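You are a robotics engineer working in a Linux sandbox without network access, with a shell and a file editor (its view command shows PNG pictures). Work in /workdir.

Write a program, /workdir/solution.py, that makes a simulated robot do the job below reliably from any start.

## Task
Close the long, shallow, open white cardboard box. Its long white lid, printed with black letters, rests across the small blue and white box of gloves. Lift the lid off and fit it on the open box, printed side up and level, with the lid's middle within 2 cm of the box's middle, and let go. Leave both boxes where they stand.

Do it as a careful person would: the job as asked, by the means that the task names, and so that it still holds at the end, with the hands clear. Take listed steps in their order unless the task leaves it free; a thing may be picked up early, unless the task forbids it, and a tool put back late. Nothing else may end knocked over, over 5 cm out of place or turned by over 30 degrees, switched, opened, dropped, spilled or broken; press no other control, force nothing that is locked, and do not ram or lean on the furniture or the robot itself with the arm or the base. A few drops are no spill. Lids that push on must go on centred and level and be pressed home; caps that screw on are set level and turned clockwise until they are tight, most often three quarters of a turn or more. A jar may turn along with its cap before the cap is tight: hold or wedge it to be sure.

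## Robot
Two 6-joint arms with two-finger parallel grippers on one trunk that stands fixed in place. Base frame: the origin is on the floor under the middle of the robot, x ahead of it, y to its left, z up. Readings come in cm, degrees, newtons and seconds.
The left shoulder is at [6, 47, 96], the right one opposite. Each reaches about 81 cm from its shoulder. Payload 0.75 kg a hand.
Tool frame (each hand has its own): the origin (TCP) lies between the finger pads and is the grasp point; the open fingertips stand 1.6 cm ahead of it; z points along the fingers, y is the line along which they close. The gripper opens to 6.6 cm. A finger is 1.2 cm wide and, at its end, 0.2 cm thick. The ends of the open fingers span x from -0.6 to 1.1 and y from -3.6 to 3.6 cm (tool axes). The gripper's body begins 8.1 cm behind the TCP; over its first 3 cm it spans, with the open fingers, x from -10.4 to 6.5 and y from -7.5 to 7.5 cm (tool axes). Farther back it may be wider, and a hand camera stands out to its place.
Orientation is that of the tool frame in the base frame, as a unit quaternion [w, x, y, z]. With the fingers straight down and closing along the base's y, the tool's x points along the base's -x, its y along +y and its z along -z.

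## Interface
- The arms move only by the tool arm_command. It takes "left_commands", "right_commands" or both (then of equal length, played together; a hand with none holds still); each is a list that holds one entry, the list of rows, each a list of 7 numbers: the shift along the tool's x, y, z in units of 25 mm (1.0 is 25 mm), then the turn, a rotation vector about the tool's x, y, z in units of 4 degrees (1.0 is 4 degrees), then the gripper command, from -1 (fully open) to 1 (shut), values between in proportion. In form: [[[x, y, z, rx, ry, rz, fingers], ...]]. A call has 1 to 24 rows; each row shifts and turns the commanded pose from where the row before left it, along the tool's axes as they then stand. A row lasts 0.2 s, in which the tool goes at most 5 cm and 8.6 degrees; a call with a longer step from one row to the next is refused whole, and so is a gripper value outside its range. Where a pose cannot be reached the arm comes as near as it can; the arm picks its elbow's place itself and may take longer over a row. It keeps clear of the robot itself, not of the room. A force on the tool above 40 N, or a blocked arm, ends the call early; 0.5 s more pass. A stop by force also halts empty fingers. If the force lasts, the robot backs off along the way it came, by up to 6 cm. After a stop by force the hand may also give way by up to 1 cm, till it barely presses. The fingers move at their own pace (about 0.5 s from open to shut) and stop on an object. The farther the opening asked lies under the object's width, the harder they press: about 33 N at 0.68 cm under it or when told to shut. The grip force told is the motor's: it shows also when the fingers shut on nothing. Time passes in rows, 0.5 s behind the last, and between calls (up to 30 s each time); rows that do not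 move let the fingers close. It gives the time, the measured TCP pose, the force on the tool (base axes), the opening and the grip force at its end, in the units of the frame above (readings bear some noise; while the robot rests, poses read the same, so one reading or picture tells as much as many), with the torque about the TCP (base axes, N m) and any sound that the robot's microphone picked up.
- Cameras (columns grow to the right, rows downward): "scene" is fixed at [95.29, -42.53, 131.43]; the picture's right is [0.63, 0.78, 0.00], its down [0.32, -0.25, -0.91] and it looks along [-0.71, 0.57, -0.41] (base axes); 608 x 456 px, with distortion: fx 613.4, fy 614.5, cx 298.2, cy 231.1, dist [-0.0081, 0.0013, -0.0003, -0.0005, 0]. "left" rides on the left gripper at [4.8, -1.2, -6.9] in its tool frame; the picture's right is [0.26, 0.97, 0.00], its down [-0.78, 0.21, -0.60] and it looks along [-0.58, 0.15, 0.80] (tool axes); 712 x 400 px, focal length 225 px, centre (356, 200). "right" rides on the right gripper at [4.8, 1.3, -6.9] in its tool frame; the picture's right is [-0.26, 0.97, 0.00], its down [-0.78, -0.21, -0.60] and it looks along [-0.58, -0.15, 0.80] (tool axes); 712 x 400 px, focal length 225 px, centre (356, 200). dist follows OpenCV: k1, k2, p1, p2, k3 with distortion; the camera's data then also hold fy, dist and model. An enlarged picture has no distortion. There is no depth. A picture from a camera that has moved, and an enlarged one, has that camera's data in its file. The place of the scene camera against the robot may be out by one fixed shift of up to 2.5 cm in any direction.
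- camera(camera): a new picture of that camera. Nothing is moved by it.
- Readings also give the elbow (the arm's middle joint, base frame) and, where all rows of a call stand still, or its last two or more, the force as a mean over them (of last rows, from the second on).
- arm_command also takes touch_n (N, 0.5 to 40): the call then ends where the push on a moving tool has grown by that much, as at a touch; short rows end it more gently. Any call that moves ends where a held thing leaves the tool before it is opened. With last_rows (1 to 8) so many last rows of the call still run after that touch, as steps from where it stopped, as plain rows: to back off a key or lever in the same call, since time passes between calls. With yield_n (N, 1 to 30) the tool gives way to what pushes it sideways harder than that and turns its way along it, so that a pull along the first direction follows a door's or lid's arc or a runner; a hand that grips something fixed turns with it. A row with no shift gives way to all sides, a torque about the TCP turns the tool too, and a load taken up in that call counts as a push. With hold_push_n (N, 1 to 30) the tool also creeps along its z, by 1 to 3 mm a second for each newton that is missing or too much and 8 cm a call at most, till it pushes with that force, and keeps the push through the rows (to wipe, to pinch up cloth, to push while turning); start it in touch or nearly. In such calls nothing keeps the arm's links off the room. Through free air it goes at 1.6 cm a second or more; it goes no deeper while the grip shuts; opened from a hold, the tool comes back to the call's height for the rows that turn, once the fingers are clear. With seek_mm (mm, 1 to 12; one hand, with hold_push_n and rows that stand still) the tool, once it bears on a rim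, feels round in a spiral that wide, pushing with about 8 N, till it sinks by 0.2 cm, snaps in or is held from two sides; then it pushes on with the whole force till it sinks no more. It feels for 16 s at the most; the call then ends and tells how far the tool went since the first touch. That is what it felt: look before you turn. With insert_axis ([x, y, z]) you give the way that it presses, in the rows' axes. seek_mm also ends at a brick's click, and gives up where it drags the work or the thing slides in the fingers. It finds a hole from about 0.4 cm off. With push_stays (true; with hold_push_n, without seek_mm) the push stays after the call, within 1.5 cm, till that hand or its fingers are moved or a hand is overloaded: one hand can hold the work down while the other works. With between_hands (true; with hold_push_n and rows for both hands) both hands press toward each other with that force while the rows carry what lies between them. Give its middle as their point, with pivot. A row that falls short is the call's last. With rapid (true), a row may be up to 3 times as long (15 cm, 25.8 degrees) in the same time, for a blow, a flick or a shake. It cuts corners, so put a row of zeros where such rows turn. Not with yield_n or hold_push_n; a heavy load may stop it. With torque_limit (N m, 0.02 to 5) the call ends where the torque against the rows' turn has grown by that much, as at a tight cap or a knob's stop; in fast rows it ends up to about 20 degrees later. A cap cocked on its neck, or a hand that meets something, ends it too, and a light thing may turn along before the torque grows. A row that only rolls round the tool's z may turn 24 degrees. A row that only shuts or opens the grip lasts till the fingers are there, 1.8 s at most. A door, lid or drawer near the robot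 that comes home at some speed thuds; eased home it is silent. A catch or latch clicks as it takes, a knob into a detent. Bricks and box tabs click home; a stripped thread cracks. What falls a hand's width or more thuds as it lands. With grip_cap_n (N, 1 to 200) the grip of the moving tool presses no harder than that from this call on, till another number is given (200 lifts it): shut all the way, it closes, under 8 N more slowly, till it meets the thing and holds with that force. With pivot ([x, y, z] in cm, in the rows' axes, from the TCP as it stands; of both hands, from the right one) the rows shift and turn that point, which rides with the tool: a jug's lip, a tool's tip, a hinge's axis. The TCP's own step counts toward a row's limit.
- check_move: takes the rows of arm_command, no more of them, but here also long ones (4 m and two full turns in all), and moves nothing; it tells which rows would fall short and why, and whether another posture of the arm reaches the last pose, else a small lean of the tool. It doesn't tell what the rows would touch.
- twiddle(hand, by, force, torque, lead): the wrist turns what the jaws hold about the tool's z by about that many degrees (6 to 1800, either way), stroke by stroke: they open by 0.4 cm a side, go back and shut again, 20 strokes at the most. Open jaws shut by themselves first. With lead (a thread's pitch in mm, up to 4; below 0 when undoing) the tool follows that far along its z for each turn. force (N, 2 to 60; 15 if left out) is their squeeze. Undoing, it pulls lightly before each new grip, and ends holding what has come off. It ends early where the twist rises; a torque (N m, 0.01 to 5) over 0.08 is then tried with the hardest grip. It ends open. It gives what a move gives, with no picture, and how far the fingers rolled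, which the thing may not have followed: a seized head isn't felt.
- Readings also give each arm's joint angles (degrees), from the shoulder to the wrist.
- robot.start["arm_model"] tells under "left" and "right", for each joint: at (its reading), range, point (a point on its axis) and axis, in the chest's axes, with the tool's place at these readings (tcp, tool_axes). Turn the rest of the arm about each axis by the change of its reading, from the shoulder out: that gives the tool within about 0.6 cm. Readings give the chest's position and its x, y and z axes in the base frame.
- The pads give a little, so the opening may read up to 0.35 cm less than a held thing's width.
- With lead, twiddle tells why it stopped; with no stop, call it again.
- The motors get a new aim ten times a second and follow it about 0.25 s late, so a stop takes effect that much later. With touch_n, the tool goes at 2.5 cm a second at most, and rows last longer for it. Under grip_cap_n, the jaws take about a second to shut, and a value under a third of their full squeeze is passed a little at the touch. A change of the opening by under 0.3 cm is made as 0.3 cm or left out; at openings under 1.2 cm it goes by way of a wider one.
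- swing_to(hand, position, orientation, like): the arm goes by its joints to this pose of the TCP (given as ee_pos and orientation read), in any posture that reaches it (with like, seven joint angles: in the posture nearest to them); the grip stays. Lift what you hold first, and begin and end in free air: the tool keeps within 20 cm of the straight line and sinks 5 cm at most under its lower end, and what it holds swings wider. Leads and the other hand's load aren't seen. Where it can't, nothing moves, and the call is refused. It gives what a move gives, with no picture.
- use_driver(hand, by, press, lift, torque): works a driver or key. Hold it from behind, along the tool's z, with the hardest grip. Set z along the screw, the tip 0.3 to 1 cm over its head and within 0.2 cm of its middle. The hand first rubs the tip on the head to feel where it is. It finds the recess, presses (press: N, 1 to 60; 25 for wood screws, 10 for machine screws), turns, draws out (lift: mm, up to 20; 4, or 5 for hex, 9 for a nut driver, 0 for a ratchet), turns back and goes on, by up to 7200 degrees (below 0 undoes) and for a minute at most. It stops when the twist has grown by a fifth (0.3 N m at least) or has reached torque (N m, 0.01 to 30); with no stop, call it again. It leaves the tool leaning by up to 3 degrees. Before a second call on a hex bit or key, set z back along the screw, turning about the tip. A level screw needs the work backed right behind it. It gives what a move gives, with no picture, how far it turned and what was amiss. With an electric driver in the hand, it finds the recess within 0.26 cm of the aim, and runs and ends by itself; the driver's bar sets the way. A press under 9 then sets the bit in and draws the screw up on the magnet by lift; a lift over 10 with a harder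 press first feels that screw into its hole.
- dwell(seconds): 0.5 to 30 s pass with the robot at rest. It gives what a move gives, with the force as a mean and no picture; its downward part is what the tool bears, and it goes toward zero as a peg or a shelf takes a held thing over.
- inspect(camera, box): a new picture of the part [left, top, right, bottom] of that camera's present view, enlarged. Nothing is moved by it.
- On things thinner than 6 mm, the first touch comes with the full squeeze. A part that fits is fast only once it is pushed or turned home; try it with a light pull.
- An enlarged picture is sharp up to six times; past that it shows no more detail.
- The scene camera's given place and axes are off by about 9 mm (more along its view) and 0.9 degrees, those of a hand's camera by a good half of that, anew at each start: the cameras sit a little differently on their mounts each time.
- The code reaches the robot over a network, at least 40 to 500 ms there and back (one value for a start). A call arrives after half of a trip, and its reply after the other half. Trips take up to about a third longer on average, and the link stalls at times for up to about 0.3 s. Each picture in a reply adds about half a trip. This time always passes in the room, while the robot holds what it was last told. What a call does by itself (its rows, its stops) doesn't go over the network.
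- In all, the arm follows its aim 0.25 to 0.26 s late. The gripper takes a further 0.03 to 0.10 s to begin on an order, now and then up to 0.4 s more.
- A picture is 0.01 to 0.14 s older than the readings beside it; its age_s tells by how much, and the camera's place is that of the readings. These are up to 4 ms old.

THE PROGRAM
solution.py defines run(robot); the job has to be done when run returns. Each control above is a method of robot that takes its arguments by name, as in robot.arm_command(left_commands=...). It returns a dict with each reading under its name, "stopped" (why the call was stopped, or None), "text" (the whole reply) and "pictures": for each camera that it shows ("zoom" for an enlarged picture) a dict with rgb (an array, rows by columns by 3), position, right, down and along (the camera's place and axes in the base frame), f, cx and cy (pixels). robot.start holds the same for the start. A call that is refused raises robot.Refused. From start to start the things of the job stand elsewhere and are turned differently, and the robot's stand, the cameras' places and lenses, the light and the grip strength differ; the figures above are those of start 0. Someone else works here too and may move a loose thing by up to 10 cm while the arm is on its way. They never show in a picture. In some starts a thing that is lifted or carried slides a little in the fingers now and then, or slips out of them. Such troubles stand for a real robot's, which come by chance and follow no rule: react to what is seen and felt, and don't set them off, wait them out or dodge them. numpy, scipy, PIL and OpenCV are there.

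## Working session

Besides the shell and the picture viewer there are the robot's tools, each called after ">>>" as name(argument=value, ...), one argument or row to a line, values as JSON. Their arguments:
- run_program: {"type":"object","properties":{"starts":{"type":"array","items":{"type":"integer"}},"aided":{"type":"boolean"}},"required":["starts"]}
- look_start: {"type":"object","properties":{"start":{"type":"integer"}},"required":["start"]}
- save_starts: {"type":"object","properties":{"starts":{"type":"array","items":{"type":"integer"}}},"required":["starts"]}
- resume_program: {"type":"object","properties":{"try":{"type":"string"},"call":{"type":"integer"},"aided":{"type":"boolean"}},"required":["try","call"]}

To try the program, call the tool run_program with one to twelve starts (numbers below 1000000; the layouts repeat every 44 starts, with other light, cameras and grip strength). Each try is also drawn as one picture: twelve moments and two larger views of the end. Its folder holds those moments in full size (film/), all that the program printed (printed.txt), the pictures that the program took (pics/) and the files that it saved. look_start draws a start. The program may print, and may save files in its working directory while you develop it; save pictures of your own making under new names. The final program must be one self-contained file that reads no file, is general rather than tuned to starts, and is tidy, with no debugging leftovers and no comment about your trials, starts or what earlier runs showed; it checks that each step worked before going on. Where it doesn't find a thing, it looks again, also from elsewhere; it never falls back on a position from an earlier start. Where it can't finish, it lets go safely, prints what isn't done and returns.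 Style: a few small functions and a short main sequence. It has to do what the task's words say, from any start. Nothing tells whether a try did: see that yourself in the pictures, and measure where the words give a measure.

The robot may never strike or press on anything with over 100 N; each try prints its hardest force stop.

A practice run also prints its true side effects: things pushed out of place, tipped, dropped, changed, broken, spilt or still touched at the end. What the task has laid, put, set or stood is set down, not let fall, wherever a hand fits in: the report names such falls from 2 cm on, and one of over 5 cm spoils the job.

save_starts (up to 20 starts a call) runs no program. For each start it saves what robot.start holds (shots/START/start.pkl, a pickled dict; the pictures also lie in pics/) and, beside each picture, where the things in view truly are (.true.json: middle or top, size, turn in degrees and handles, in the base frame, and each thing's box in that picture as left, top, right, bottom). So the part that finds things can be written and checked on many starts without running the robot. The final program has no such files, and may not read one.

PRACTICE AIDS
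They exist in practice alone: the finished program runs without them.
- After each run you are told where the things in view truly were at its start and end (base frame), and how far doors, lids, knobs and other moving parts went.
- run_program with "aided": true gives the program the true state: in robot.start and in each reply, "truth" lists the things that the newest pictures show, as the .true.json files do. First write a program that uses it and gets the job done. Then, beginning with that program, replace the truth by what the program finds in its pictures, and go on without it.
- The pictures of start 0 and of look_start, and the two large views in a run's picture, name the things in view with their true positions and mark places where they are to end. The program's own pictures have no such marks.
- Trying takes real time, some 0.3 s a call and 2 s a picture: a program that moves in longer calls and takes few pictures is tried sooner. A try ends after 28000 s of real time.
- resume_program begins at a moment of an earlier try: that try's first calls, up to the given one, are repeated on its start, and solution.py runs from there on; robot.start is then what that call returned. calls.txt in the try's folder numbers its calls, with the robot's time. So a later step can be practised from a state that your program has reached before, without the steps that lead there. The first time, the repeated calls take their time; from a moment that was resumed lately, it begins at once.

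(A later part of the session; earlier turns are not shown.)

```bash
cd /workdir; ls; ls dev; cat mk.sh; wc -l dev/main.py; cat dev/main.py
```

```text
__pycache__
dev
mk.sh
pics
runs
shots
solution.py
start0
summ.py
base.py
draw.py
e1.py
e2.py
e3.py
fing.py
gaps.py
hooks.py
layouts.py
main.py
reach.py
refind.py
sheet.py
shim.py
tplan.py
tv.py
tv2.py
tvant.py
vis.py
cd /workdir; cat dev/main.py dev/hooks.py > solution.py; python3 -m py_compile solution.py
736 dev/main.py
"""Close the chart paper box."""
import collections
import itertools

import cv2
import numpy as np
from scipy.ndimage import gaussian_filter1d
from scipy.spatial.transform import Rotation as Rot

LID = np.array([35.8, 13.0, 3.3])
BOX = np.array([35.0, 12.2, 3.2])
GLOVES = np.array([12.2, 21.5, 6.6])
CARD = 0.3
BENCH_Z = 90.0
LID_Z, RIM_Z = BENCH_Z + GLOVES[2] + LID[2], BENCH_Z + BOX[2]
SIDE = {"left": 1, "right": -1}
OPENING, FINGERTIP = 6.6, 1.6
BITE = 1.4
inv, norm = np.linalg.inv, np.linalg.norm
rng = np.random.default_rng(0)


class Trouble(Exception):
    """A step did not work."""


def note(what, **kwargs):  # DEV
    pass  # DEV


# ---------------------------------------------------------------- geometry

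def frame(position=(0, 0, 0), turn=(0, 0, 0)):
    """4x4 poses from positions (cm) and rotation vectors (degrees); both may be batches."""
    position, turn = np.broadcast_arrays(np.asarray(position, float), np.asarray(turn, float))
    pose = np.tile(np.eye(4), position.shape[:-1] + (1, 1))
    matrices = Rot.from_rotvec(turn.reshape(-1, 3).copy(), degrees=True).as_matrix()
    pose[..., :3, :3], pose[..., :3, 3] = matrices.reshape(position.shape + (3,)), position
    return pose


def from_axes(position, x, y, z):
    pose = frame(position)
    pose[:3, :3] = Rot.from_matrix(np.c_[x, y, z]).as_matrix()
    return pose


def turn_of(pose):
    return Rot.from_matrix(pose[:3, :3]).as_rotvec(degrees=True)


def turned_about(point, turn):
    return frame(point, turn) @ frame(-np.asarray(point, float))


def between(a, b, share):
    return frame(a[:3, 3] + share * (b[:3, 3] - a[:3, 3]), turn_of(a)) @ frame(turn=share * turn_of(inv(a) @ b))


def apply(pose, points):
    offset = pose[..., None, :3, 3] if np.ndim(points) > 1 else pose[..., :3, 3]
    return np.asarray(points, float) @ np.swapaxes(pose[..., :3, :3], -1, -2) + offset


def unit(v):
    return v / (norm(v, axis=-1, keepdims=True) + 1e-9)


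def tilt(pose):
    return np.degrees(np.arccos(np.clip(pose[2, 2], -1, 1)))


def corners(size, z=0.0):
    """Corners of a carton at height z, anticlockwise; its origin is the middle of its top."""
    return np.c_[np.array([[1, 1], [-1, 1], [-1, -1], [1, -1]]) * size[:2] / 2, np.full(4, z)]


def gap(a, b):
    """How far the lid's corners at pose a lie from those at pose b, at most."""
    return norm(apply(a, corners(LID)) - apply(b, corners(LID)), axis=1).max()


# ---------------------------------------------------------------- seeing

class View:
    """A grey picture with its camera."""

    def __init__(self, picture, mount_error):
        self.grey = picture["rgb"].astype(np.float32).mean(2)
        self.dark = 0.5 * np.percentile(self.grey, 85)
        self.f, self.centre = picture["f"], np.array([picture["cx"], picture["cy"]]) - 0.5
        self.pose = from_axes(*(picture[k] for k in ("position", "right", "down", "along"))) @ mount_error
        self.picture = picture  # DEV

    @property
    def eye(self):
        return self.pose[:3, 3]

    def project(self, pose, points):
        p = apply(inv(self.pose) @ pose, points)
        return p[..., :2] / np.maximum(p[..., 2:], 0.5) * self.f + self.centre

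    def levelling(self, pose):
        """The turn about the camera that makes this pose level: it undoes the camera's tilt error."""
        return turned_about(self.eye, unit(np.cross(pose[:3, 2], [0, 0, 1])) * tilt(pose))


def sample(image, uv, outside=0.0):
    flat = uv.reshape(-1, uv.shape[-2], 2).astype(np.float32)
    parts = [cv2.remap(image, flat[i:i + 30000], None, cv2.INTER_LINEAR, borderValue=outside)
             for i in range(0, len(flat), 30000)]
    return np.concatenate(parts).reshape(uv.shape[:-1] + image.shape[2:])


def carton_edges(size, eye):
    """Edges of the lid or box that face the eye: (start, end, sign of the brightness step to their left)."""
    top, foot, inner = corners(size), corners(size, -size[2]), corners(size - 2 * CARD)
    facing = np.cross(np.roll(top, -1, 0) - top, eye - top)[:, 2] < 0
    edges = []
    for i, j in zip(range(4), (1, 2, 3, 0)):
        if facing[i] or eye[2] > 0:
            edges.append((top[i], top[j], int(eye[2] > 4)))
        if facing[i]:
            edges.append((foot[i], foot[j], int(size is BOX)))
        if facing[i] or facing[j]:
            edges.append((top[j], foot[j], 0))
        if size is BOX:
            edges.append((inner[i], inner[j], -1))
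    return edges


def finger_edges(width):
    """Outline of the fingers' ends in the tool frame, as the hand's own camera sees it."""
    edges = []
    for s in (1, -1):
        line = np.array([[1.31, 1.51, -1.4], [0.73, 0.15, 1.6], [0.73, 0, 1.6], [-0.26, 0, 1.6], [-1.68, 0.37, -2.4]])
        line = (line + [0, width / 2, 0]) * [1, s, 1]
        edges += [(line[i], line[i + 1], 0) for i in (0, 2, 3)]
    return edges


def behind_lid(points, eye, lid):
    p, e = apply(inv(lid), points), apply(inv(lid), eye)
    t = np.stack([LID * [-0.5, -0.5, -1] - 0.25 - p, LID * [0.5, 0.5, 0] + 0.25 - p]) / (e - p + 1e-9)
    return np.maximum(t.min(0).max(1), 0) < t.max(0).min(1)


def edge_steps(view, edges, pose, reach, cover):
    """Cut the edges into pieces and find the brightness steps within reach (px) across each.
    Gives the steps' offsets and strengths, each piece's weight, its offset per change of pose, and the share in view."""
    pieces, signs, weight = [], [], []
    for a, b, sign in edges:
        n = 2 + int(norm(b - a) / 3.5)
        cuts = np.linspace(a, b, n + 1)
        pieces += list(zip(cuts[:-1], cuts[1:]))
        signs += [sign] * n
        weight += [np.clip(5 / n, 0.5, 1)] * n
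    pieces, signs, weight = np.array(pieces), np.array(signs), np.array(weight)
    middle = pieces.mean(1)
    a, b = view.project(pose, pieces[:, 0]), view.project(pose, pieces[:, 1])
    left = unit(b - a)[:, ::-1] * [1, -1]
    offsets = np.arange(-reach - 2, reach + 2.1, 0.5)
    line = a[:, None] + (b - a)[:, None] * np.linspace(0.08, 0.92, 20)[:, None]
    strip = sample(view.grey, line[:, None] + offsets[:, None, None] * left[:, None, None], np.nan)
    seen = strip[:, np.abs(offsets) <= 4].max(1).min(1) > view.dark
    if cover is not None:
        seen &= ~behind_lid(apply(pose, middle), view.eye, cover)
    slope = np.nan_to_num(2 * gaussian_filter1d(strip.mean(2), 1.5, order=1, mode="nearest"))
    size = np.abs(slope)
    before, after = np.roll(size, 1, 1), np.roll(size, -1, 1)
    peak = (size >= before) & (size > after)
    strength = peak * size ** 2 / (size ** 2 + 4.0) * np.where(slope * signs[:, None] < 0, 0.2, 1)
    place = offsets + peak * 0.25 * (before - after) / np.minimum(before + after - 2 * size, -1e-6)
    moved = view.project(pose @ frame(0.01 * np.eye(6)[:, :3], 0.01 * np.eye(6)[:, 3:]), middle)
    jacobian = ((moved - view.project(pose, middle)) * left).sum(2).T / 0.01
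    use = seen & (norm(b - a, axis=1) > 5)
    return place[use], strength[use], weight[use], jacobian[use], seen.mean()


def best_change(place, strength, jacobian, prior, reach):
    """Random search for the change of pose that puts the most edge pieces on steps."""
    grid, rows, best = np.arange(-reach, reach + 0.1, 0.5), np.arange(len(place)), np.zeros((1, 6))
    for width in reach * np.array([0.3, 0.2, 0.15, 0.1, 0.07]):
        blur = np.exp(-0.5 * ((place[:, None] - grid[:, None]) / (0.7 * max(width, 1))) ** 2)
        table = (strength[:, None] * blur).max(2)
        scatter = inv(jacobian.T @ jacobian / len(place) / (0.6 * width) ** 2 + prior * (0.3 * reach / width) ** 2)
        tries = best[:, None] + rng.multivariate_normal(np.zeros(6), scatter, (len(best), 3000 // len(best)))
        tries = tries.reshape(-1, 6)
        index = np.clip(np.rint(2 * (tries @ jacobian.T + reach)), 0, len(grid) - 1).astype(int)
        best = tries[np.argsort(0.3 * (tries @ prior * tries).sum(1) - table[rows, index].sum(1))[:30]]
    return best[0]


def fit(view, edges_from, pose, reach, spread=(2, 2, 2, 5, 5, 5), cover=None):
    """Move the pose (by about spread at most) until the model's edges lie on the picture's.
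    Gives the pose, how well the edges in view match (0 to 1), and the share of them in view."""
    prior, change = np.diag(1 / np.square(spread)), np.zeros(6)
    for reach in (reach, reach // 2 + 1, 3, 2):
        edges = edges_from(apply(inv(pose), view.eye))
        place, strength, weight, jacobian, in_view = edge_steps(view, edges, pose, reach, cover)
        if len(place) < 6:
            return pose, 0.0, in_view
        change = best_change(place, strength * weight[:, None], jacobian, prior, reach) if reach > 3 else np.zeros(6)
        for _ in range(4):
            match = strength * np.exp(-0.5 * ((place - (jacobian @ change)[:, None]) / 1.2) ** 2)
            pull = jacobian.T * match.max(1) * weight
            change = np.linalg.solve(pull @ jacobian + prior, pull @ place[np.arange(len(place)), match.argmax(1)])
        pose = pose @ frame(change[:3], change[3:])
    return pose, np.average(match.max(1), weights=weight), in_view


def climb(view, size, poses):
    """Let many guessed poses climb to where the top's outline lies on edges; gives the best distinct ones."""
    gy, gx = np.gradient(cv2.GaussianBlur(view.grey, (0, 0), 1.0))
    power = 1 if size is LID else 2  # the lid is a bright face; the box's rim is a line, so its steps count either way
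    field = ((gx + 1j * gy) / np.sqrt(gx * gx + gy * gy + 3.0)) ** power
    field = np.dstack([field.real, field.imag]).astype(np.float32)
    field[cv2.dilate(view.grey, np.ones((5, 5))) < view.dark] = 0
    px_per_cm = view.f / norm(poses[:, :3, 3].mean(0) - view.eye)

    def rate(poses):
        a = view.project(poses, corners(size))
        side = np.roll(a, -1, -2) - a
        seen = sample(blurred, a[..., None, :] + side[..., None, :] * np.linspace(0.04, 0.96, 12)[:, None]).mean(-2)
        inward = (unit(side) @ [-1j, 1]) ** power
        return np.sqrt(np.maximum(seen[..., 0] * inward.real + seen[..., 1] * inward.imag, 0)) @ [3, 2, 3, 2]

    for cm, count in ((1.2, 300), (0.8, 200), (0.6, 150), (0.4, 100), (0.3, 100), (0.2, 100)):
        blurred = cv2.GaussianBlur(field, (0, 0), cm * px_per_cm)
        poses = poses[np.argsort(-rate(poses))[:count]]
        for _ in range(2):
            noise = rng.normal(size=(len(poses), 20, 6)) * cm * (np.arange(20) > 0)[:, None]
            tries = poses[:, None] @ frame(0.5 * noise[..., :3], noise[..., 3:] * [2, 1.5, 1.5])
            poses = tries[np.arange(len(poses)), rate(tries).argmax(1)]
    best = []
    for pose in poses[np.argsort(-rate(poses))]:
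        if len(best) < 10 and all(gap(pose, other) > 1.2 for other in best):
            best.append(pose)
    return best


def find(view, size, guesses, least, height=None):
    """The pose of the lid or box near one of the guesses, or None. With height, it must lie level at that height."""
    found = []
    for pose in climb(view, size, guesses):
        reach = 4 + int(0.8 * view.f / norm(pose[:3, 3] - view.eye))
        pose, match, in_view = fit(view, lambda eye: carton_edges(size, eye), pose, reach)
        level = height is None or (tilt(pose) < 12 and abs((view.levelling(pose) @ pose)[2, 3] - height) < 3)
        if level and in_view > 0.5:
            found.append((match * min(in_view + 0.25, 1), pose))
    match, pose = max(found, key=lambda f: f[0], default=(0, None))
    note("find", size=size, match=match, view=view, pose=pose)  # DEV
    return pose if match > least else None


def level_guesses(view, centre, radius, n=80000):
    """Level poses turned any way around a centre, as a camera with an unknown tilt error shows them."""
    places = centre + rng.uniform(-1, 1, (n, 3)) * [radius, radius, 0]
    poses = frame(places, rng.uniform(-90, 90, (n, 1)) * [0, 0, 1])
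    return turned_about(view.eye, rng.normal(size=(n, 3)) * [3, 3, 0]) @ poses


def guesses_near(pose, cm, degrees, n=20000):
    return pose @ frame(rng.normal(size=(n, 3)) * cm, rng.normal(size=(n, 3)) * degrees)


def same_way(pose, like):
    """The carton looks alike turned by half a turn: take the pose that points like the other."""
    return pose if pose[:3, 0] @ like[:3, 0] > 0 else pose @ frame(turn=[0, 0, 180])


# ---------------------------------------------------------------- moving

class Arm:
    """One arm with its gripper and camera."""

    def __init__(self, robot, name):
        self.robot, self.name, self.grip, self.reply = robot, name, 1.0, robot.start
        self.mount_error = np.eye(4)
        self.whole = View(robot.start["pictures"][name], self.mount_error)
        self.mount = inv(self.pose) @ self.whole.pose

    @property
    def pose(self):
        pose = frame(self.reply[self.name + "_ee_pos"])
        pose[:3, :3] = Rot.from_quat(np.roll(self.reply[self.name + "_orientation"], -1)).as_matrix()
        return pose

    @property
    def width(self):
        return self.reply[self.name + "_width"]

    def play(self, rows, **options):
        for i in range(0, len(rows), 24):
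            batch = [[*map(float, row), self.grip] for row in rows[i:i + 24]]
            self.reply = self.robot.arm_command(**{self.name + "_commands": [batch]}, **options)
            if self.reply["stopped"]:
                raise Trouble(self.reply["stopped"])

    def open_to(self, width, force=200):
        self.grip = float(np.clip(1 - 2 * width / OPENING, -1, 1))
        self.play(np.zeros((3 if force == 200 else 6, 6)), grip_cap_n=force)

    def move(self, goal, step=1.5, tries=1, within=0.15):
        """Go straight toward the goal, step cm a row; each further try makes up for what the soft joints left over."""
        for _ in range(tries):
            way = inv(self.pose) @ goal
            shift, turn = way[:3, 3], turn_of(way)
            if norm(shift) < within and norm(turn) < 3 * within:
                return
            n = 1 + int(max(norm(shift) / step, norm(turn) / (2 * step)))
            self.play([np.r_[apply(frame(turn=-turn * i / n), shift) / 2.5, turn / 4] / n for i in range(n)])

    def displaced(self, now, goal):
        """The pose to command so that the tool, seen at now, gets to goal."""
        pose = goal @ inv(now) @ self.pose
        pose[:3, 3] = self.pose[:3, 3] + goal[:3, 3] - now[:3, 3]
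        return pose

    def swing(self, goal, joints):
        quat = np.roll(Rot.from_matrix(goal[:3, :3]).as_quat(), 1)
        self.reply = self.robot.swing_to(hand=self.name, position=goal[:3, 3].tolist(), orientation=quat.tolist(),
                                         like=list(map(float, joints)))
        if self.reply["stopped"]:
            raise Trouble(self.reply["stopped"])
< truncated lines 357-447 >
... edge."""
    return lid @ turned_about([GLOVES[0] / 2, 0, 0], [0, 0, degrees])


def crowding(poses, lid, box):
    """How deep the hand reaches toward the glove box, or in beside the two boxes where the bench's apparatus stands."""
    hand = np.array([[0, 7.5, -9], [0, -7.5, -9], [-10.4, 0, -11], [6.5, 0, -9], [0, 4, -5], [0, -4, -5], [4, 0, -22], [-4, 0, -22]])
    points = apply(np.array(poses), hand).reshape(-1, 3)
    x, y, z = points.T
    left = np.minimum(x - 32, y - apply(box, corners(BOX))[:, 1].max() + 2)
    right = np.minimum(np.minimum(x - 45, min(lid[1, 3] - 16, -24) - y), 112 - z)
    local = apply(inv(lid), points)
    gloves = np.minimum((GLOVES[:2] / 2 + 3 - np.abs(local[:, :2])).min(1), BENCH_Z + GLOVES[2] + 2 - z)
    return max(0, left.max()) + max(0, right.max()) + 2 * max(0, gloves.max())


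Plan = collections.namedtuple("Plan", "cost hand hold joints lid box low swivel")


def best_hold(lid, box, swivel=0):
    """The hand and pinch with most room to put the lid on the box, or only to swivel it by so many degrees."""
    low, best = np.sign(apply(inv(box), lid[:3, 3])[1]), Plan(np.inf, *[None] * 7)
    for hold in itertools.product((0, 3, -3), range(-60, 61, 15), (1, -1)):
        across, skew, camera_side = hold
        grasp = pinch(hold)
        path = [viewpoint(lid, hold, 1), viewpoint(lid, hold, 0), lid @ grasp]
        if swivel:
            path += [swivelled(lid, swivel * share) @ grasp for share in (0.3, 0.6, 1)]
        else:
            path += [between(frame([0, 0, 5]) @ lid @ grasp, box @ beside_box(low) @ grasp, i / 4) for i in range(5)]
            path += [box @ over_box(low, 6, 7, 1, 1, -1) @ grasp, box @ over_box(low, 5, 0, 0, 0, -3) @ straddle(hold)]
        path.append(path[-1] @ frame([0, 0, -4]))
        cost = abs(across) / 2 + (skew / (45 if swivel else 22)) ** 2 + 2 * crowding(path, lid, box)
        cost += 2 * max(0, -camera_side * np.sin(np.radians(skew)) * (across * camera_side + 3))
        for hand in SIDE:
            joints, margin = postures(hand, path)
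            total = cost + max(0, 25 - margin) ** 2 / 25 + norm(turn_of(inv(path[2]) @ path[-2])) / 60
            if margin > 3 and total < best.cost:
                best = Plan(total, hand, hold, joints[0], lid, box, low, swivel)
    return best


def plan(lid, box):
    """Choose the lid's end, the hand and the pinch. Where that is cramped, the lid is swivelled on the glove box first."""
    half_turn, options = frame(turn=[0, 0, 180]), []
    for start, end in itertools.product((lid, lid @ half_turn), (box, box @ half_turn)):
        options.append(best_hold(start, end))
    if min(option.cost for option in options) > 6:
        start = same_way(lid, frame())
        for degrees in (-65, -50, -35, -20, 20, 35):
            first, then = best_hold(start, box, degrees), best_hold(swivelled(start, degrees), same_way(box, start))
            options.append(first._replace(cost=3 + abs(degrees) / 30 + first.cost / 2 + then.cost))
    best = min(options, key=lambda option: option.cost)
    if not best.hand:
        raise Trouble("no hand can both take the lid and put it on")
    return best


def stage(box, low):
    """The points that must be in view while the lid goes on."""
    return np.vstack([apply(box, corners(BOX, -BOX[2])), apply(box @ beside_box(low), corners(LID))])


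def vantage(arm, box, low):
    """A pose of the free hand from which its camera sees that stage, large and past the fingers."""
    points, options = stage(box, low), []
    for *eye, sign in itertools.product(range(20, 60, 4), range(-25, 40, 5), (127, 131, 135), (1, -1)):
        along = unit(points.mean(0) - eye)
        for right in (box[:3, 0], np.cross(along, [0, 0, 1])):
            pose = arm.aimed(eye, points, sign * right)
            lowest = arm.whole.project(arm.whole.pose @ inv(pose @ arm.mount), points)[:, 1].max()
            joints, margin = postures(arm.name, [pose])
            cost = norm(points.mean(0) - eye) + max(0, lowest - 160) / 2 + abs(joints[0, 4]) / 30
            cost += 60 * abs(along[2] + 0.82) + 10 * abs(along @ box[:3, 0]) + 20 * max(0, SIDE[arm.name] * along[1])
            if margin > 12 and not crowding([pose], frame(), box):
                options.append((cost, pose, joints[0]))
    if not options:
        raise Trouble("the free hand has no view of the box")
    return min(options, key=lambda option: option[0])[1:]


# ---------------------------------------------------------------- the job

def around(pose, size, margin):
    return apply(pose, np.vstack([corners(size + 2 * margin, z) for z in (0, -size[2])]))


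def spot(arm, size, centre, radius):
    """Find the lid or box lying level near centre, then measure it enlarged. Gives its pose and that view, or None."""
    for zoom in (around(frame(centre), np.zeros(3), 22), None):
        view = arm.look(zoom)
        pose = find(view, size, level_guesses(view, centre, radius), 0.45, centre[2])
        if pose is not None:
            view = arm.look(around(pose, size, 3))
            pose = find(view, size, level_guesses(view, pose[:3, 3], 7), 0.7 if size is BOX else 0.82, centre[2])
        if pose is not None:
            return pose, view
    return None, None


def survey(arms, size, height, lookouts):
    """Look over the bench from one place after another until the thing is found."""
    for name, eye, target in lookouts:
        swing_to_view(arms[name], eye, [*target, height])
        pose, view = spot(arms[name], size, np.array([*target, height]), 28)
        if view:
            return view.levelling(pose) @ pose
    raise Trouble("the %s is nowhere to be seen" % ("box" if size is BOX else "lid"))


class Watcher:
    """The free hand, held still, whose camera measures the lid against the box."""

    def __init__(self, arm, box, low):
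        self.arm = arm
        arm.swing(*vantage(arm, box, low))
        for again in (True, False):
            seen, view = spot(arm, BOX, box[:3, 3], 14)
            if not view:
                raise Trouble("the box is not where it was")
            seen = same_way(seen, box)
            if again:
                arm.move(arm.aimed(view.eye, stage(seen, low), (arm.pose @ arm.mount)[:3, 0]), tries=2)
        self.level = view.levelling(seen)
        self.box = self.level @ seen

    def see(self, expected):
        """The lid's pose; the box's is brought up to date too."""
        view = self.arm.look(np.vstack([around(self.box, BOX, 0), around(expected, LID, 1)]))
        view.pose = self.level @ view.pose
        for cm, least in ((1, 0.82), (2, 0.78), (3, 0.7)):
            lid = find(view, LID, guesses_near(expected, cm, 3 * cm), least)
            if lid is not None:
                break
        else:
            raise Trouble("the lid is not where it should be")
        box, match, in_view = fit(view, lambda eye: carton_edges(BOX, eye), self.box, 10, (0.5, 0.5, 0.02, 0.02, 0.02, 1), lid)
        note("see", view=view, lid=lid, box=box, old=self.box, match=match, in_view=in_view)  # DEV
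        return same_way(lid, expected)


def calibrate(arm):
    """Find where the camera really sits from the outline of the open fingers."""
    view = arm.look()
    view.grey, view.dark = cv2.GaussianBlur(np.float32(view.grey > 1.2 * view.dark), (0, 0), 1) * 50, -1
    seen, match, _ = fit(view, lambda eye: finger_edges(arm.width), arm.pose, 30, (0.5, 0.5, 0.5, 0.3, 0.3, 0.3))
    note("fingers", view=view, arm=arm, seen=seen, match=match)  # DEV
    if match > 0.75:
        arm.mount_error = arm.mount_error @ inv(view.pose) @ arm.pose @ inv(seen) @ view.pose


def sight(arm, lid, spreads):
    """The lid as this hand's own camera sees it."""
    for cm in spreads:
        view = arm.look(around(lid, LID, 2 * cm))
        seen = find(view, LID, guesses_near(lid, cm, 2 * cm), 0.75)
        if seen is not None and norm(turn_of(inv(lid) @ same_way(seen, lid))[:2]) < 12:
            return same_way(seen, lid)
    raise Trouble("the lid is not where it was")


def close_look(arm, lid):
    view = arm.look()
    seen, match, in_view = fit(view, lambda eye: carton_edges(LID, eye), lid, 16, (0.7, 0.7, 0.7, 1.5, 1.5, 1.5))
    note("near", view=view, pose=seen, match=match, in_view=in_view, off=inv(lid) @ seen)  # DEV
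    return seen if match > 0.6 else lid


def take(arm, lid, hold, joints):
    """Steer the open fingers round the lid's end by sight, and pinch it. Gives the lid's pose."""
    first = viewpoint(lid, hold, 1)
    arm.swing(frame([0, 0, 2]) @ first, joints)
    arm.open_to(OPENING)
    calibrate(arm)
    lid = sight(arm, lid, (2, 3.5))
    arm.move(viewpoint(lid, hold, 0.4), step=2, tries=2)
    lid = sight(arm, lid, (0.7, 1.5))
    arm.move(viewpoint(lid, hold, 0), tries=3)
    for _ in range(2):
        lid = close_look(arm, lid)
        arm.move(lid @ pinch(hold), step=1, tries=3)
    arm.open_to(0)
    note("state", tag="pinched", arm=arm)  # DEV
    if not 2.8 < arm.width < 4.2:
        raise Trouble("the fingers missed the lid")
    return lid


def back_off(arm):
    arm.open_to(OPENING)
    arm.move(arm.pose @ frame([0, 0, -5]))
    arm.move(frame([0, 0, 116 - arm.pose[2, 3]]) @ arm.pose, step=3)


def park(arm):
    pose = from_axes([24, 33 * SIDE[arm.name], 120], [-1, 0, 0], [0, 1, 0], [0, 0, -1])
    arm.swing(pose, postures(arm.name, [pose])[0][0])
    arm.open_to(0)


def swivel(arm, lid, degrees):
    """Turn the pinched lid on the glove box and let go."""
    in_hand = inv(lid) @ arm.pose
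    for share in (0.25, 0.5, 0.75, 1):
        arm.move(swivelled(lid, degrees * share) @ in_hand)
    note("state", tag="swivelled", arm=arm)  # DEV
    back_off(arm)


class Carrier:
    """The hand that holds the lid, steered by what the watcher sees."""

    def __init__(self, arm, hold, watcher):
        self.arm, self.hold, self.watcher = arm, hold, watcher
        self.in_hand = inv(pinch(hold))

    @property
    def lid(self):
        """The lid's pose in the box's frame."""
        return inv(self.watcher.box) @ self.arm.pose @ self.in_hand

    def steer(self, goal, within=0.5, tries=1, step=1.0):
        """Bring the lid to a pose in the box's frame."""
        arm, grasp = self.arm, pinch(self.hold)
        for _ in range(tries):
            arm.move(arm.displaced(self.watcher.box @ self.lid @ grasp, self.watcher.box @ goal @ grasp), step, tries=2)
            self.in_hand = inv(arm.pose) @ self.watcher.see(arm.pose @ self.in_hand)
            note("steer", carrier=self, goal=goal)  # DEV
            if gap(self.lid, goal) < within:
                break


def hook(carrier, low):
    """Dip one far corner beside the box, sweep it against the wall and lower the whole far end over the box's."""
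    carrier.steer(frame([0, 0, 4.5 + LID[2]]), 1.0, 3)
    carrier.steer(over_box(low, 4, 7, 1, 0.7, 1.2), 0.6, 3)
    carrier.steer(over_box(low, 6, 7, 1, 0.7, -1.1), 0.6, 2)
    carrier.steer(over_box(low, 6, 7, 1, -0.5, -1.1), 0.35, 3)
    carrier.steer(over_box(low, 8, 0, 1, -1.0, -2.2))
    return apply(carrier.lid, corners(LID, -LID[2]))[[0, 3], 2].max() < -0.9


def let_down(carrier):
    """Rest the lid's near end on the lower finger, then draw that out, ever steeper, until the wall slides off it.
    Gives the lid's pose as this hand reckons it."""
    arm, lid, foot = carrier.arm, carrier.lid, [-LID[0] / 2, carrier.hold[0], -LID[2]]
    held = arm.pose @ inv(pinch(carrier.hold))
    back, axis = -carrier.watcher.box[:3, 0], unit(np.cross([0, 0, 1], arm.pose[:3, 2]))
    rise = 1.8 - apply(lid, foot)[2] + (OPENING - arm.width) / 2
    arm.open_to(4.5)
    arm.move(frame([0, 0, rise]) @ arm.pose, tries=2)
    arm.open_to(OPENING)
    note("state", tag="opened", arm=arm)  # DEV
    start, tip = arm.pose, apply(arm.pose, [0, -carrier.hold[2] * OPENING / 2, 0])
    arm.move(frame(back) @ turned_about(tip, 13 * axis) @ start, step=1, tries=2)
    note("state", tag="tilted", arm=arm)  # DEV
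    arm.move(frame(4.4 * back) @ turned_about(tip, 32 * axis) @ start, step=0.8)
    note("state", tag="out", arm=arm)  # DEV
    return held @ inv(lid)


def squeeze_home(arm, lid, hold):
    """Back the box's wall with one finger while the other draws the lid against it, so that its raised end drops."""
    pose = straddle(hold)
    arm.move(lid @ frame([-4, 0, 4]) @ pose, tries=2)
    lid = sight(arm, lid, (0.7, 1.5))
    arm.move(lid @ frame([-1.6, 0, 0.8]) @ pose, tries=2)
    lid = close_look(arm, lid)
    arm.move(lid @ frame([0.1, 0, 0.4]) @ pose, step=0.5, tries=2)
    note("state", tag="touch", arm=arm)  # DEV
    arm.move(lid @ frame([0.3, 0, -0.5]) @ pose, step=0.5)
    note("state", tag="press", arm=arm)  # DEV
    for width in (6.1, 5.6, 5.1):
        arm.open_to(width, force=10)
        note("state", tag="squeeze", arm=arm)  # DEV
    arm.move(lid @ frame([-3, 0, 1]) @ pose, step=0.7)
    arm.open_to(OPENING)
    note("state", tag="away", arm=arm)  # DEV
    return lid


LID_LOOKOUTS = (("right", (36, -30, 133), (48, -4)), ("right", (22, -12, 136), (52, -8)), ("left", (24, 20, 133), (50, 5)))
BOX_LOOKOUTS = (("right", (42, -14, 130), (48, 19)), ("right", (26, -10, 134), (48, 19)), ("left", (24, 34, 133), (50, 15)),
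                ("right", (36, -30, 133), (48, -5)))


def run(robot):
    note("start", robot=robot)  # DEV
    arms = {name: Arm(robot, name) for name in SIDE}
    try:
        for arm in arms.values():
            arm.move(frame([min(0, 27 - arm.pose[0, 3]), 0, 10]) @ arm.pose, step=4)
        park(arms["left"])
        box = survey(arms, BOX, RIM_Z, BOX_LOOKOUTS)
        for _ in range(3):
            way = plan(survey(arms, LID, LID_Z, LID_LOOKOUTS), box)
            note("plan", name=way.hand, tag=(way.hold, way.swivel), lid=way.lid, box=way.box)  # DEV
            holder, free = arms[way.hand], arms["left" if way.hand == "right" else "right"]
            lid = take(holder, way.lid, way.hold, way.joints)
            if not way.swivel:
                break
            swivel(holder, lid, way.swivel)
            park(holder)
        watcher = Watcher(free, way.box, way.low)
        carrier = Carrier(holder, way.hold, watcher)
        holder.move(frame([0, 0, 4]) @ lid @ frame(turn=[0, -3, 0]) @ pinch(way.hold), tries=2)
        note("state", tag="lifted", arm=holder)  # DEV
        carrier.steer(beside_box(way.low), 2.0, 3, step=2)
        if not any(hook(carrier, way.low) for _ in range(3)):
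            raise Trouble("the lid's far end would not go over the box")
        box_for_holder = let_down(carrier)
        lid = over_box(way.low, 5, 0, -1, -0.5, -3)
        for _ in range(4):
            lid = inv(watcher.box) @ watcher.see(watcher.box @ lid)
            note("end", rel=lid)  # DEV
            if apply(lid, corners(LID))[:, 2].max() < 1:
                break
            squeeze_home(holder, box_for_holder @ lid, way.hold)
        back_off(holder)
    except (Trouble, robot.Refused) as trouble:
        print("Not done:", trouble)
```

```bash
cd /workdir; cat dev/hooks.py; cat dev/shim.py; cat dev/refind.py; cat dev/sheet.py
```

```text
import pickle
np.set_printoptions(precision=2, suppress=True, linewidth=200)
D = dict(n=0, truth={}, log=None, calls=0)
def say(*a):
    print(*a, file=D['log'], flush=True)
def tpose(name):
    t = D['truth'].get(name)
    if not t: return None
    return frame(np.array(t['centre']) + [0, 0, t['size'][2] / 2], [0, 0, t['yaw']])
def tstr():
    return ' '.join((f"L{t['centre']} y{t['yaw']:.0f} t{t['tilt']} z{t['foot_top_z']}" if n[-3:] == 'lid' else f"B{t['centre'][:2]} y{t['yaw']:.0f}").replace(', ', ' ') for n, t in D['truth'].items() if n.startswith('chart'))
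def pstr(T):
    y, p, r = Rot.from_matrix(T[:3, :3]).as_euler('ZYX', degrees=True)
    return f'{T[:3,3]} ypr {y:.1f} {p:.1f} {r:.1f}'
def save(view, items, tag):
    im = view.picture['rgb'][:, :, ::-1].copy()
    for edges, pose, col in items:
        if pose is None: continue
        if isinstance(edges, np.ndarray): edges = carton_edges(edges, apply(inv(pose), view.eye))
        for a, b, s in edges:
            ok = apply(inv(view.pose) @ pose, np.linspace(a, b, 40))[:, 2] > 1
            if ok.sum() > 1:
                p = np.clip(view.project(pose, np.linspace(a, b, 40)[ok]), -5000, 5000)
                cv2.line(im, tuple((p[0] * 16).astype(int).tolist()), tuple((p[-1] * 16).astype(int).tolist()), col, 1, cv2.LINE_AA, 4)
    cv2.imwrite(f"d{D['n']:02d}_{tag}.jpg", im)
    pickle.dump(dict(pic=view.picture, pose=view.pose, items=items, truth=dict(D['truth'])), open(f"d{D['n']:02d}_{tag}.pkl", 'wb'))
def note(what, **k):
    if what == 'start':
        D['log'] = open('log.txt', 'w'); D['truth'] = {t['name']: t for t in k['robot'].start.get('truth', [])}; say(tstr())
    elif what == 'look':
        D['n'] += 1; D['truth'].update({t['name']: t for t in k['reply'].get('truth', [])})
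    elif what == 'find':
        size, pose, view = k['size'], k['pose'], k['view']; name = 'lid' if size is LID else 'box'
        say(f"{D['n']} find {name} m{k['match']:.2f}", '' if pose is None else pstr(pose))
        save(view, [(size, pose, (0, 0, 255))], name)
    elif what == 'see':
        say(f"{D['n']} see box m{k['match']:.2f} v{k['in_view']:.2f}", pstr(inv(k['old']) @ k['box']))
        save(k['view'], [(LID, k['lid'], (0, 0, 255)), (BOX, k['box'], (0, 200, 0))], 'lid')
    elif what == 'fingers':
        say(f"{D['n']} fingers m{k['match']:.2f}", pstr(inv(k['arm'].pose) @ k['seen']))
        save(k['view'], [(finger_edges(k['arm'].width), k['seen'], (0, 0, 255))], 'fing')
    elif what == 'near':
        say(f"{D['n']} near m{k['match']:.2f} v{k['in_view']:.2f} off", pstr(k['off']))
        save(k['view'], [(LID, k['pose'], (0, 0, 255))], 'near')
    elif what == 'state':
        a = k['arm']; D['truth'].update({t['name']: t for t in a.reply.get('truth', [])})
        say(k['tag'], a.reply['time_s'], a.pose[:3, 3], 'w', a.width, a.reply[a.name + '_finger_force'], tstr())
    elif what == 'steer':
        c = k['carrier']; rel = c.lid
        F = apply(rel, corners(LID, -LID[2])); say('  steer far', F[[0, 3]].mean(0) - [17.9, 0, 0], 'near', F[[1, 2]].mean(0) + [17.9, 0, 0], pstr(rel).split('ypr')[1], f"gap {gap(rel, k['goal']):.2f} w {c.arm.width}", tstr())
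    elif what == 'plan':
        say('plan', k['name'], k['tag'], pstr(k['lid']), pstr(k['box']))
    elif what == 'end':
        say('end', pstr(k['rel']), tstr())
    else:
        say(what, *(f'{a}={pstr(v) if getattr(v, "shape", 0) == (4, 4) else v}' for a, v in k.items()))
def shim(robot):
    start = dict(robot.start); start["pictures"] = {c: robot.camera(camera=c)["pictures"][c] for c in SIDE}
    class R:
        def __getattr__(self, k): return getattr(robot, k)
    r = R(); r.start = start; note("start", robot=r)
    return {n: Arm(r, n) for n in SIDE}
import sys,pickle,glob,time
exec(open('/workdir/dev/main.py').read()); exec(open('/workdir/dev/hooks.py').read()); last={}
def note(w,**k): last.update(k)
def load(f):
    d=pickle.load(open(f,'rb')); v=View(d['pic'],np.eye(4)); v.pose=d['pose']; D['truth']=d['truth']; return v,d
import sys,cv2,numpy as np
out,cols=sys.argv[1],int(sys.argv[2]); ims=[]
for f in sys.argv[3:]:
    im=cv2.imread(f); 
    if ims: im=cv2.resize(im,ims[0].shape[1::-1])
    cv2.putText(im,'/'.join(f.split('/')[-3:]).replace('/pics',''),(5,15),0,0.5,(0,0,255),1); ims.append(im)
while len(ims)%cols: ims.append(np.zeros_like(ims[0]))
cv2.imwrite(out,np.vstack([np.hstack(ims[i:i+cols]) for i in range(0,len(ims),cols)]))
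```

```bash
cd /workdir; sed -n 352,450p dev/main.py; cat dev/layouts.py | head -30
```

```text
    bend = np.degrees(np.arccos(np.clip((distance ** 2 - upper ** 2 - fore ** 2) / (2 * upper * fore), -1, 1)))
    waist, lean = np.degrees(np.arctan2(y, x)), np.degrees(np.arctan2(np.hypot(x, y), z)) - bend * 0.495
    forearm = Rot.from_euler("ZY", np.c_[waist, lean + bend - 90], degrees=True)
    tool = Rot.from_matrix(poses[:, :3, :3]) * Rot.from_euler("y", -90, degrees=True)
    wrist = (forearm.inv() * tool).as_euler("XYX", degrees=True)
    options = []
    for angles in (wrist, wrist * [1, -1, 1] - 180 * np.sign(wrist[0]) * [1, 0, 1]):
        roll, pitch, twist = np.unwrap(angles, period=360, axis=0).T
        joints = np.c_[-side * waist, lean - elbow_offset, 0 * x, bend + elbow_offset, -side * roll, pitch, -side * twist]
        margins = [175 - abs(roll), 175 - abs(twist), pitch + 105, 126 - pitch, abs(pitch), 70 - joints[:, 1],
                   5 * (upper + fore - distance), 3 * (np.hypot(x, y) - 11), 130 - abs(waist)]
        options.append((joints, np.min(margins)))
    return max(options, key=lambda option: option[1])


def swing_to_view(arm, eye, target, length=(1, 0, 0)):
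    """Aim the hand's camera at the target, with length across the picture."""
    poses = [arm.aimed(eye, [target], np.multiply(length, s)) for s in (1, -1)]
    pose = max(poses, key=lambda p: min(postures(arm.name, [p])[1], 20) - abs(postures(arm.name, [p])[0][0, 4]) / 30)
    arm.swing(pose, postures(arm.name, [pose])[0][0])


# ---------------------------------------------------------------- planning

def at_wall(hold, slope, tcp):
    """Tool pose in the lid's frame, with the fingers one above the other, sloping toward the foot of its -x wall."""
    across, skew, camera_side = hold
    approach = frame([-LID[0] / 2, across, -LID[2]], [0, 0, skew]) @ frame(turn=[0, slope, 0])
    return approach @ from_axes([tcp[0], -0.25 * camera_side, tcp[1]], [0, camera_side, 0], [0, 0, camera_side], [1, 0, 0])


def pinch(hold, slope=4):
    """One finger on top of the lid, the other under its wall."""
    s, c = np.sin(np.radians(slope)), np.cos(np.radians(slope))
    return at_wall(hold, slope, (BITE - FINGERTIP, ((LID[2] + BITE * s) / c + 0.09 * BITE) / 2))


def straddle(hold):
    """Open fingers with one tip on top of the lid, the other against the box's wall below it."""
    return frame([0.5, 0, -1.9]) @ at_wall(hold, 38, (-FINGERTIP, OPENING / 2))


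def viewpoint(lid, hold, far):
    """A pose on the way in to the pinch: just before the wall (far = 0), or looking down at it from above (1)."""
    across, skew, camera_side = hold
    grasp = pinch((across * (1 - far), skew + far * (5 * camera_side - skew / 2), camera_side))
    return frame([0, 0, 5 * far]) @ lid @ grasp @ frame(turn=[32 * far * camera_side, 0, 0]) @ frame([0, 0, -3.5 - 11 * far])


def over_box(low, pitch, roll, beyond, aside, height):
    """Lid pose in the box's frame, tipped toward its far corner on the side low.
    That corner's foot is placed, and the lid turns as the box would if it were pushed there."""
    corner = LID * [0.5, 0.5 * low, -1]
    place = [corner[0] + beyond, corner[1] + low * aside, height]
    yaw = np.degrees(low * aside / 22)
    return frame(place, [0, 0, yaw]) @ frame(turn=[0, pitch, 0]) @ frame(turn=[-low * roll, 0, 0]) @ frame(-corner)


def beside_box(low):
    """Where the lid first hovers: high enough for the glove box, and short of what stands behind the box."""
    return frame([-1, 3 * low, 5.5 + LID[2]])


def swivelled(lid, degrees):
    """The lid turned about the glove box's far edge."""
    return lid @ turned_about([GLOVES[0] / 2, 0, 0], [0, 0, degrees])


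def crowding(poses, lid, box):
    """How deep the hand reaches toward the glove box, or in beside the two boxes where the bench's apparatus stands."""
    hand = np.array([[0, 7.5, -9], [0, -7.5, -9], [-10.4, 0, -11], [6.5, 0, -9], [0, 4, -5], [0, -4, -5], [4, 0, -22], [-4, 0, -22]])
    points = apply(np.array(poses), hand).reshape(-1, 3)
    x, y, z = points.T
    left = np.minimum(x - 32, y - apply(box, corners(BOX))[:, 1].max() + 2)
    right = np.minimum(np.minimum(x - 45, min(lid[1, 3] - 16, -24) - y), 112 - z)
    local = apply(inv(lid), points)
    gloves = np.minimum((GLOVES[:2] / 2 + 3 - np.abs(local[:, :2])).min(1), BENCH_Z + GLOVES[2] + 2 - z)
    return max(0, left.max()) + max(0, right.max()) + 2 * max(0, gloves.max())


Plan = collections.namedtuple("Plan", "cost hand hold joints lid box low swivel")


def best_hold(lid, box, swivel=0):
    """The hand and pinch with most room to put the lid on the box, or only to swivel it by so many degrees."""
    low, best = np.sign(apply(inv(box), lid[:3, 3])[1]), Plan(np.inf, *[None] * 7)
    for hold in itertools.product((0, 3, -3), range(-60, 61, 15), (1, -1)):
        across, skew, camera_side = hold
        grasp = pinch(hold)
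        path = [viewpoint(lid, hold, 1), viewpoint(lid, hold, 0), lid @ grasp]
        if swivel:
            path += [swivelled(lid, swivel * share) @ grasp for share in (0.3, 0.6, 1)]
        else:
            path += [between(frame([0, 0, 5]) @ lid @ grasp, box @ beside_box(low) @ grasp, i / 4) for i in range(5)]
            path += [box @ over_box(low, 6, 7, 1, 1, -1) @ grasp, box @ over_box(low, 5, 0, 0, 0, -3) @ straddle(hold)]
        path.append(path[-1] @ frame([0, 0, -4]))
        cost = abs(across) / 2 + (skew / (45 if swivel else 22)) ** 2 + 2 * crowding(path, lid, box)
        cost += 2 * max(0, -camera_side * np.sin(np.radians(skew)) * (across * camera_side + 3))
        for hand in SIDE:
import json,numpy as np
def layout(s):
    T={}
    for c in ['scene','left','right']:
        for t in json.load(open(f'/workdir/shots/{s}/pics/000_{c}.true.json'))['things']: T[t['name']]=t
    lid=T['chart paper box lid']; box=T['chart paper box']
    bath=None
    if 'steel bath lid' in T: bath=np.array(T['steel bath lid']['centre'][:2])
    elif 'centrifuge lid' in T: bath=np.array(T['centrifuge lid']['centre'][:2])+(-16.4,104)
    elif 'centrifuge speed knob' in T: bath=np.array(T['centrifuge speed knob']['centre'][:2])+(-1.5,107)
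    return np.array(lid['centre'][:2]),np.array(box['centre'][:2]),(box['yaw']+90)%180-90,bath
```

>>> run_program(
  starts=[0,1,13],
  aided=true,
)

```text
start 0: the program ran to its end; ended at 94 s after 81 calls; force stops 0; side effects: shelf cover lid is still touched; picture: runs/017_start0/film.png
truly, at the start (base frame, cm): chart paper box lid middle [54.0, -5.1, 98.2], turned 0.0 degrees; chart paper box middle [44.8, 19.5, 91.6], turned -170.0 degrees; box of nitrile gloves middle [54.0, -5.1, 93.3], turned -90.0 degrees; steel bath lid middle [56.5, 56.0, 120.7], turned -90.0 degrees
truly, at the end (base frame, cm): chart paper box lid middle [44.5, 19.1, 93.4], turned 9.0 degrees; chart paper box middle [44.1, 18.9, 91.6], turned -171.0 degrees; box of nitrile gloves middle [54.0, -5.1, 93.3], turned -90.0 degrees
truly, parts that move: centrifuge lid turns from 0 (shut) to 100 (open) degrees: -0 at the start, -0 to -0 on the way, -0 at the end; centrifuge speed knob turns from 0 (shut) to 270 (open) degrees: 0 at the start, 0 to 0 on the way, 0 at the end
Not done: the lid is not where it should be

start 1: the program ran to its end; ended at 62 s after 61 calls; force stops 0; side effects: none; picture: runs/017_start1/film.png
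truly, at the start (base frame, cm): chart paper box lid middle [49.0, -12.0, 98.2], turned 0.0 degrees; chart paper box middle [45.3, 19.5, 91.6], turned 13.0 degrees; centrifuge power button middle [53.7, -61.4, 92.6], slid to -0.0 (shut 0.0, open 0.2); centrifuge lid middle [67.9, -53.0, 107.6], turned to -0.0 degrees (shut 0.0, open 100.0); box of nitrile gloves middle [49.0, -12.0, 93.3], turned -90.0 degrees; centrifuge middle [68.2, -53.0, 98.0], turned -90.0 degrees; steel bath lid middle [51.5, 51.0, 120.7], turned -90.0 degrees
truly, at the end (base frame, cm): chart paper box lid middle [48.2, 18.9, 94.6], turned 13.0 degrees; chart paper box middle [45.3, 19.5, 91.6], turned 13.0 degrees; box of nitrile gloves middle [49.0, -12.0, 93.3], turned -90.0 degrees
truly, parts that move: centrifuge power button slides from 0 (shut) to 2 (open) mm: -0 at the start, -0 to -0 on the way, -0 at the end; centrifuge lid turns from 0 (shut) to 100 (open) degrees: -0 at the start, -0 to -0 on the way, -0 at the end
Not done: stopped in row 4 (left hand): the held thing left the tool; the commanded pose is now the measured one

start 13: the program ran to its end; ended at 102 s after 77 calls; force stops 0; side effects: shelf cover lid is still touched; picture: runs/017_start13/film.png
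truly, at the start (base frame, cm): chart paper box lid middle [49.0, -7.2, 98.2], turned 0.0 degrees; chart paper box middle [50.0, 17.5, 91.6], turned -21.0 degrees; box of nitrile gloves middle [49.0, -7.2, 93.3], turned -90.0 degrees; centrifuge lid middle [67.9, -48.0, 107.6], turned to -0.0 degrees (shut 0.0, open 100.0); centrifuge middle [68.2, -48.0, 98.0], turned -90.0 degrees
truly, at the end (base frame, cm): chart paper box lid middle [48.9, 16.0, 101.8], turned -21.0 degrees; chart paper box middle [50.0, 17.5, 91.6], turned -21.0 degrees; box of nitrile gloves middle [49.0, -7.2, 93.3], turned -90.0 degrees; steel bath lid middle [51.5, 56.0, 120.7], turned -90.0 degrees
truly, parts that move: centrifuge lid turns from 0 (shut) to 100 (open) degrees: -0 at the start, -0 to -0 on the way, -0 at the end; centrifuge speed knob turns from 0 (shut) to 270 (open) degrees: 0 at the start, 0 to 0 on the way, 0 at the end
Not done: the lid is not where it should be
```

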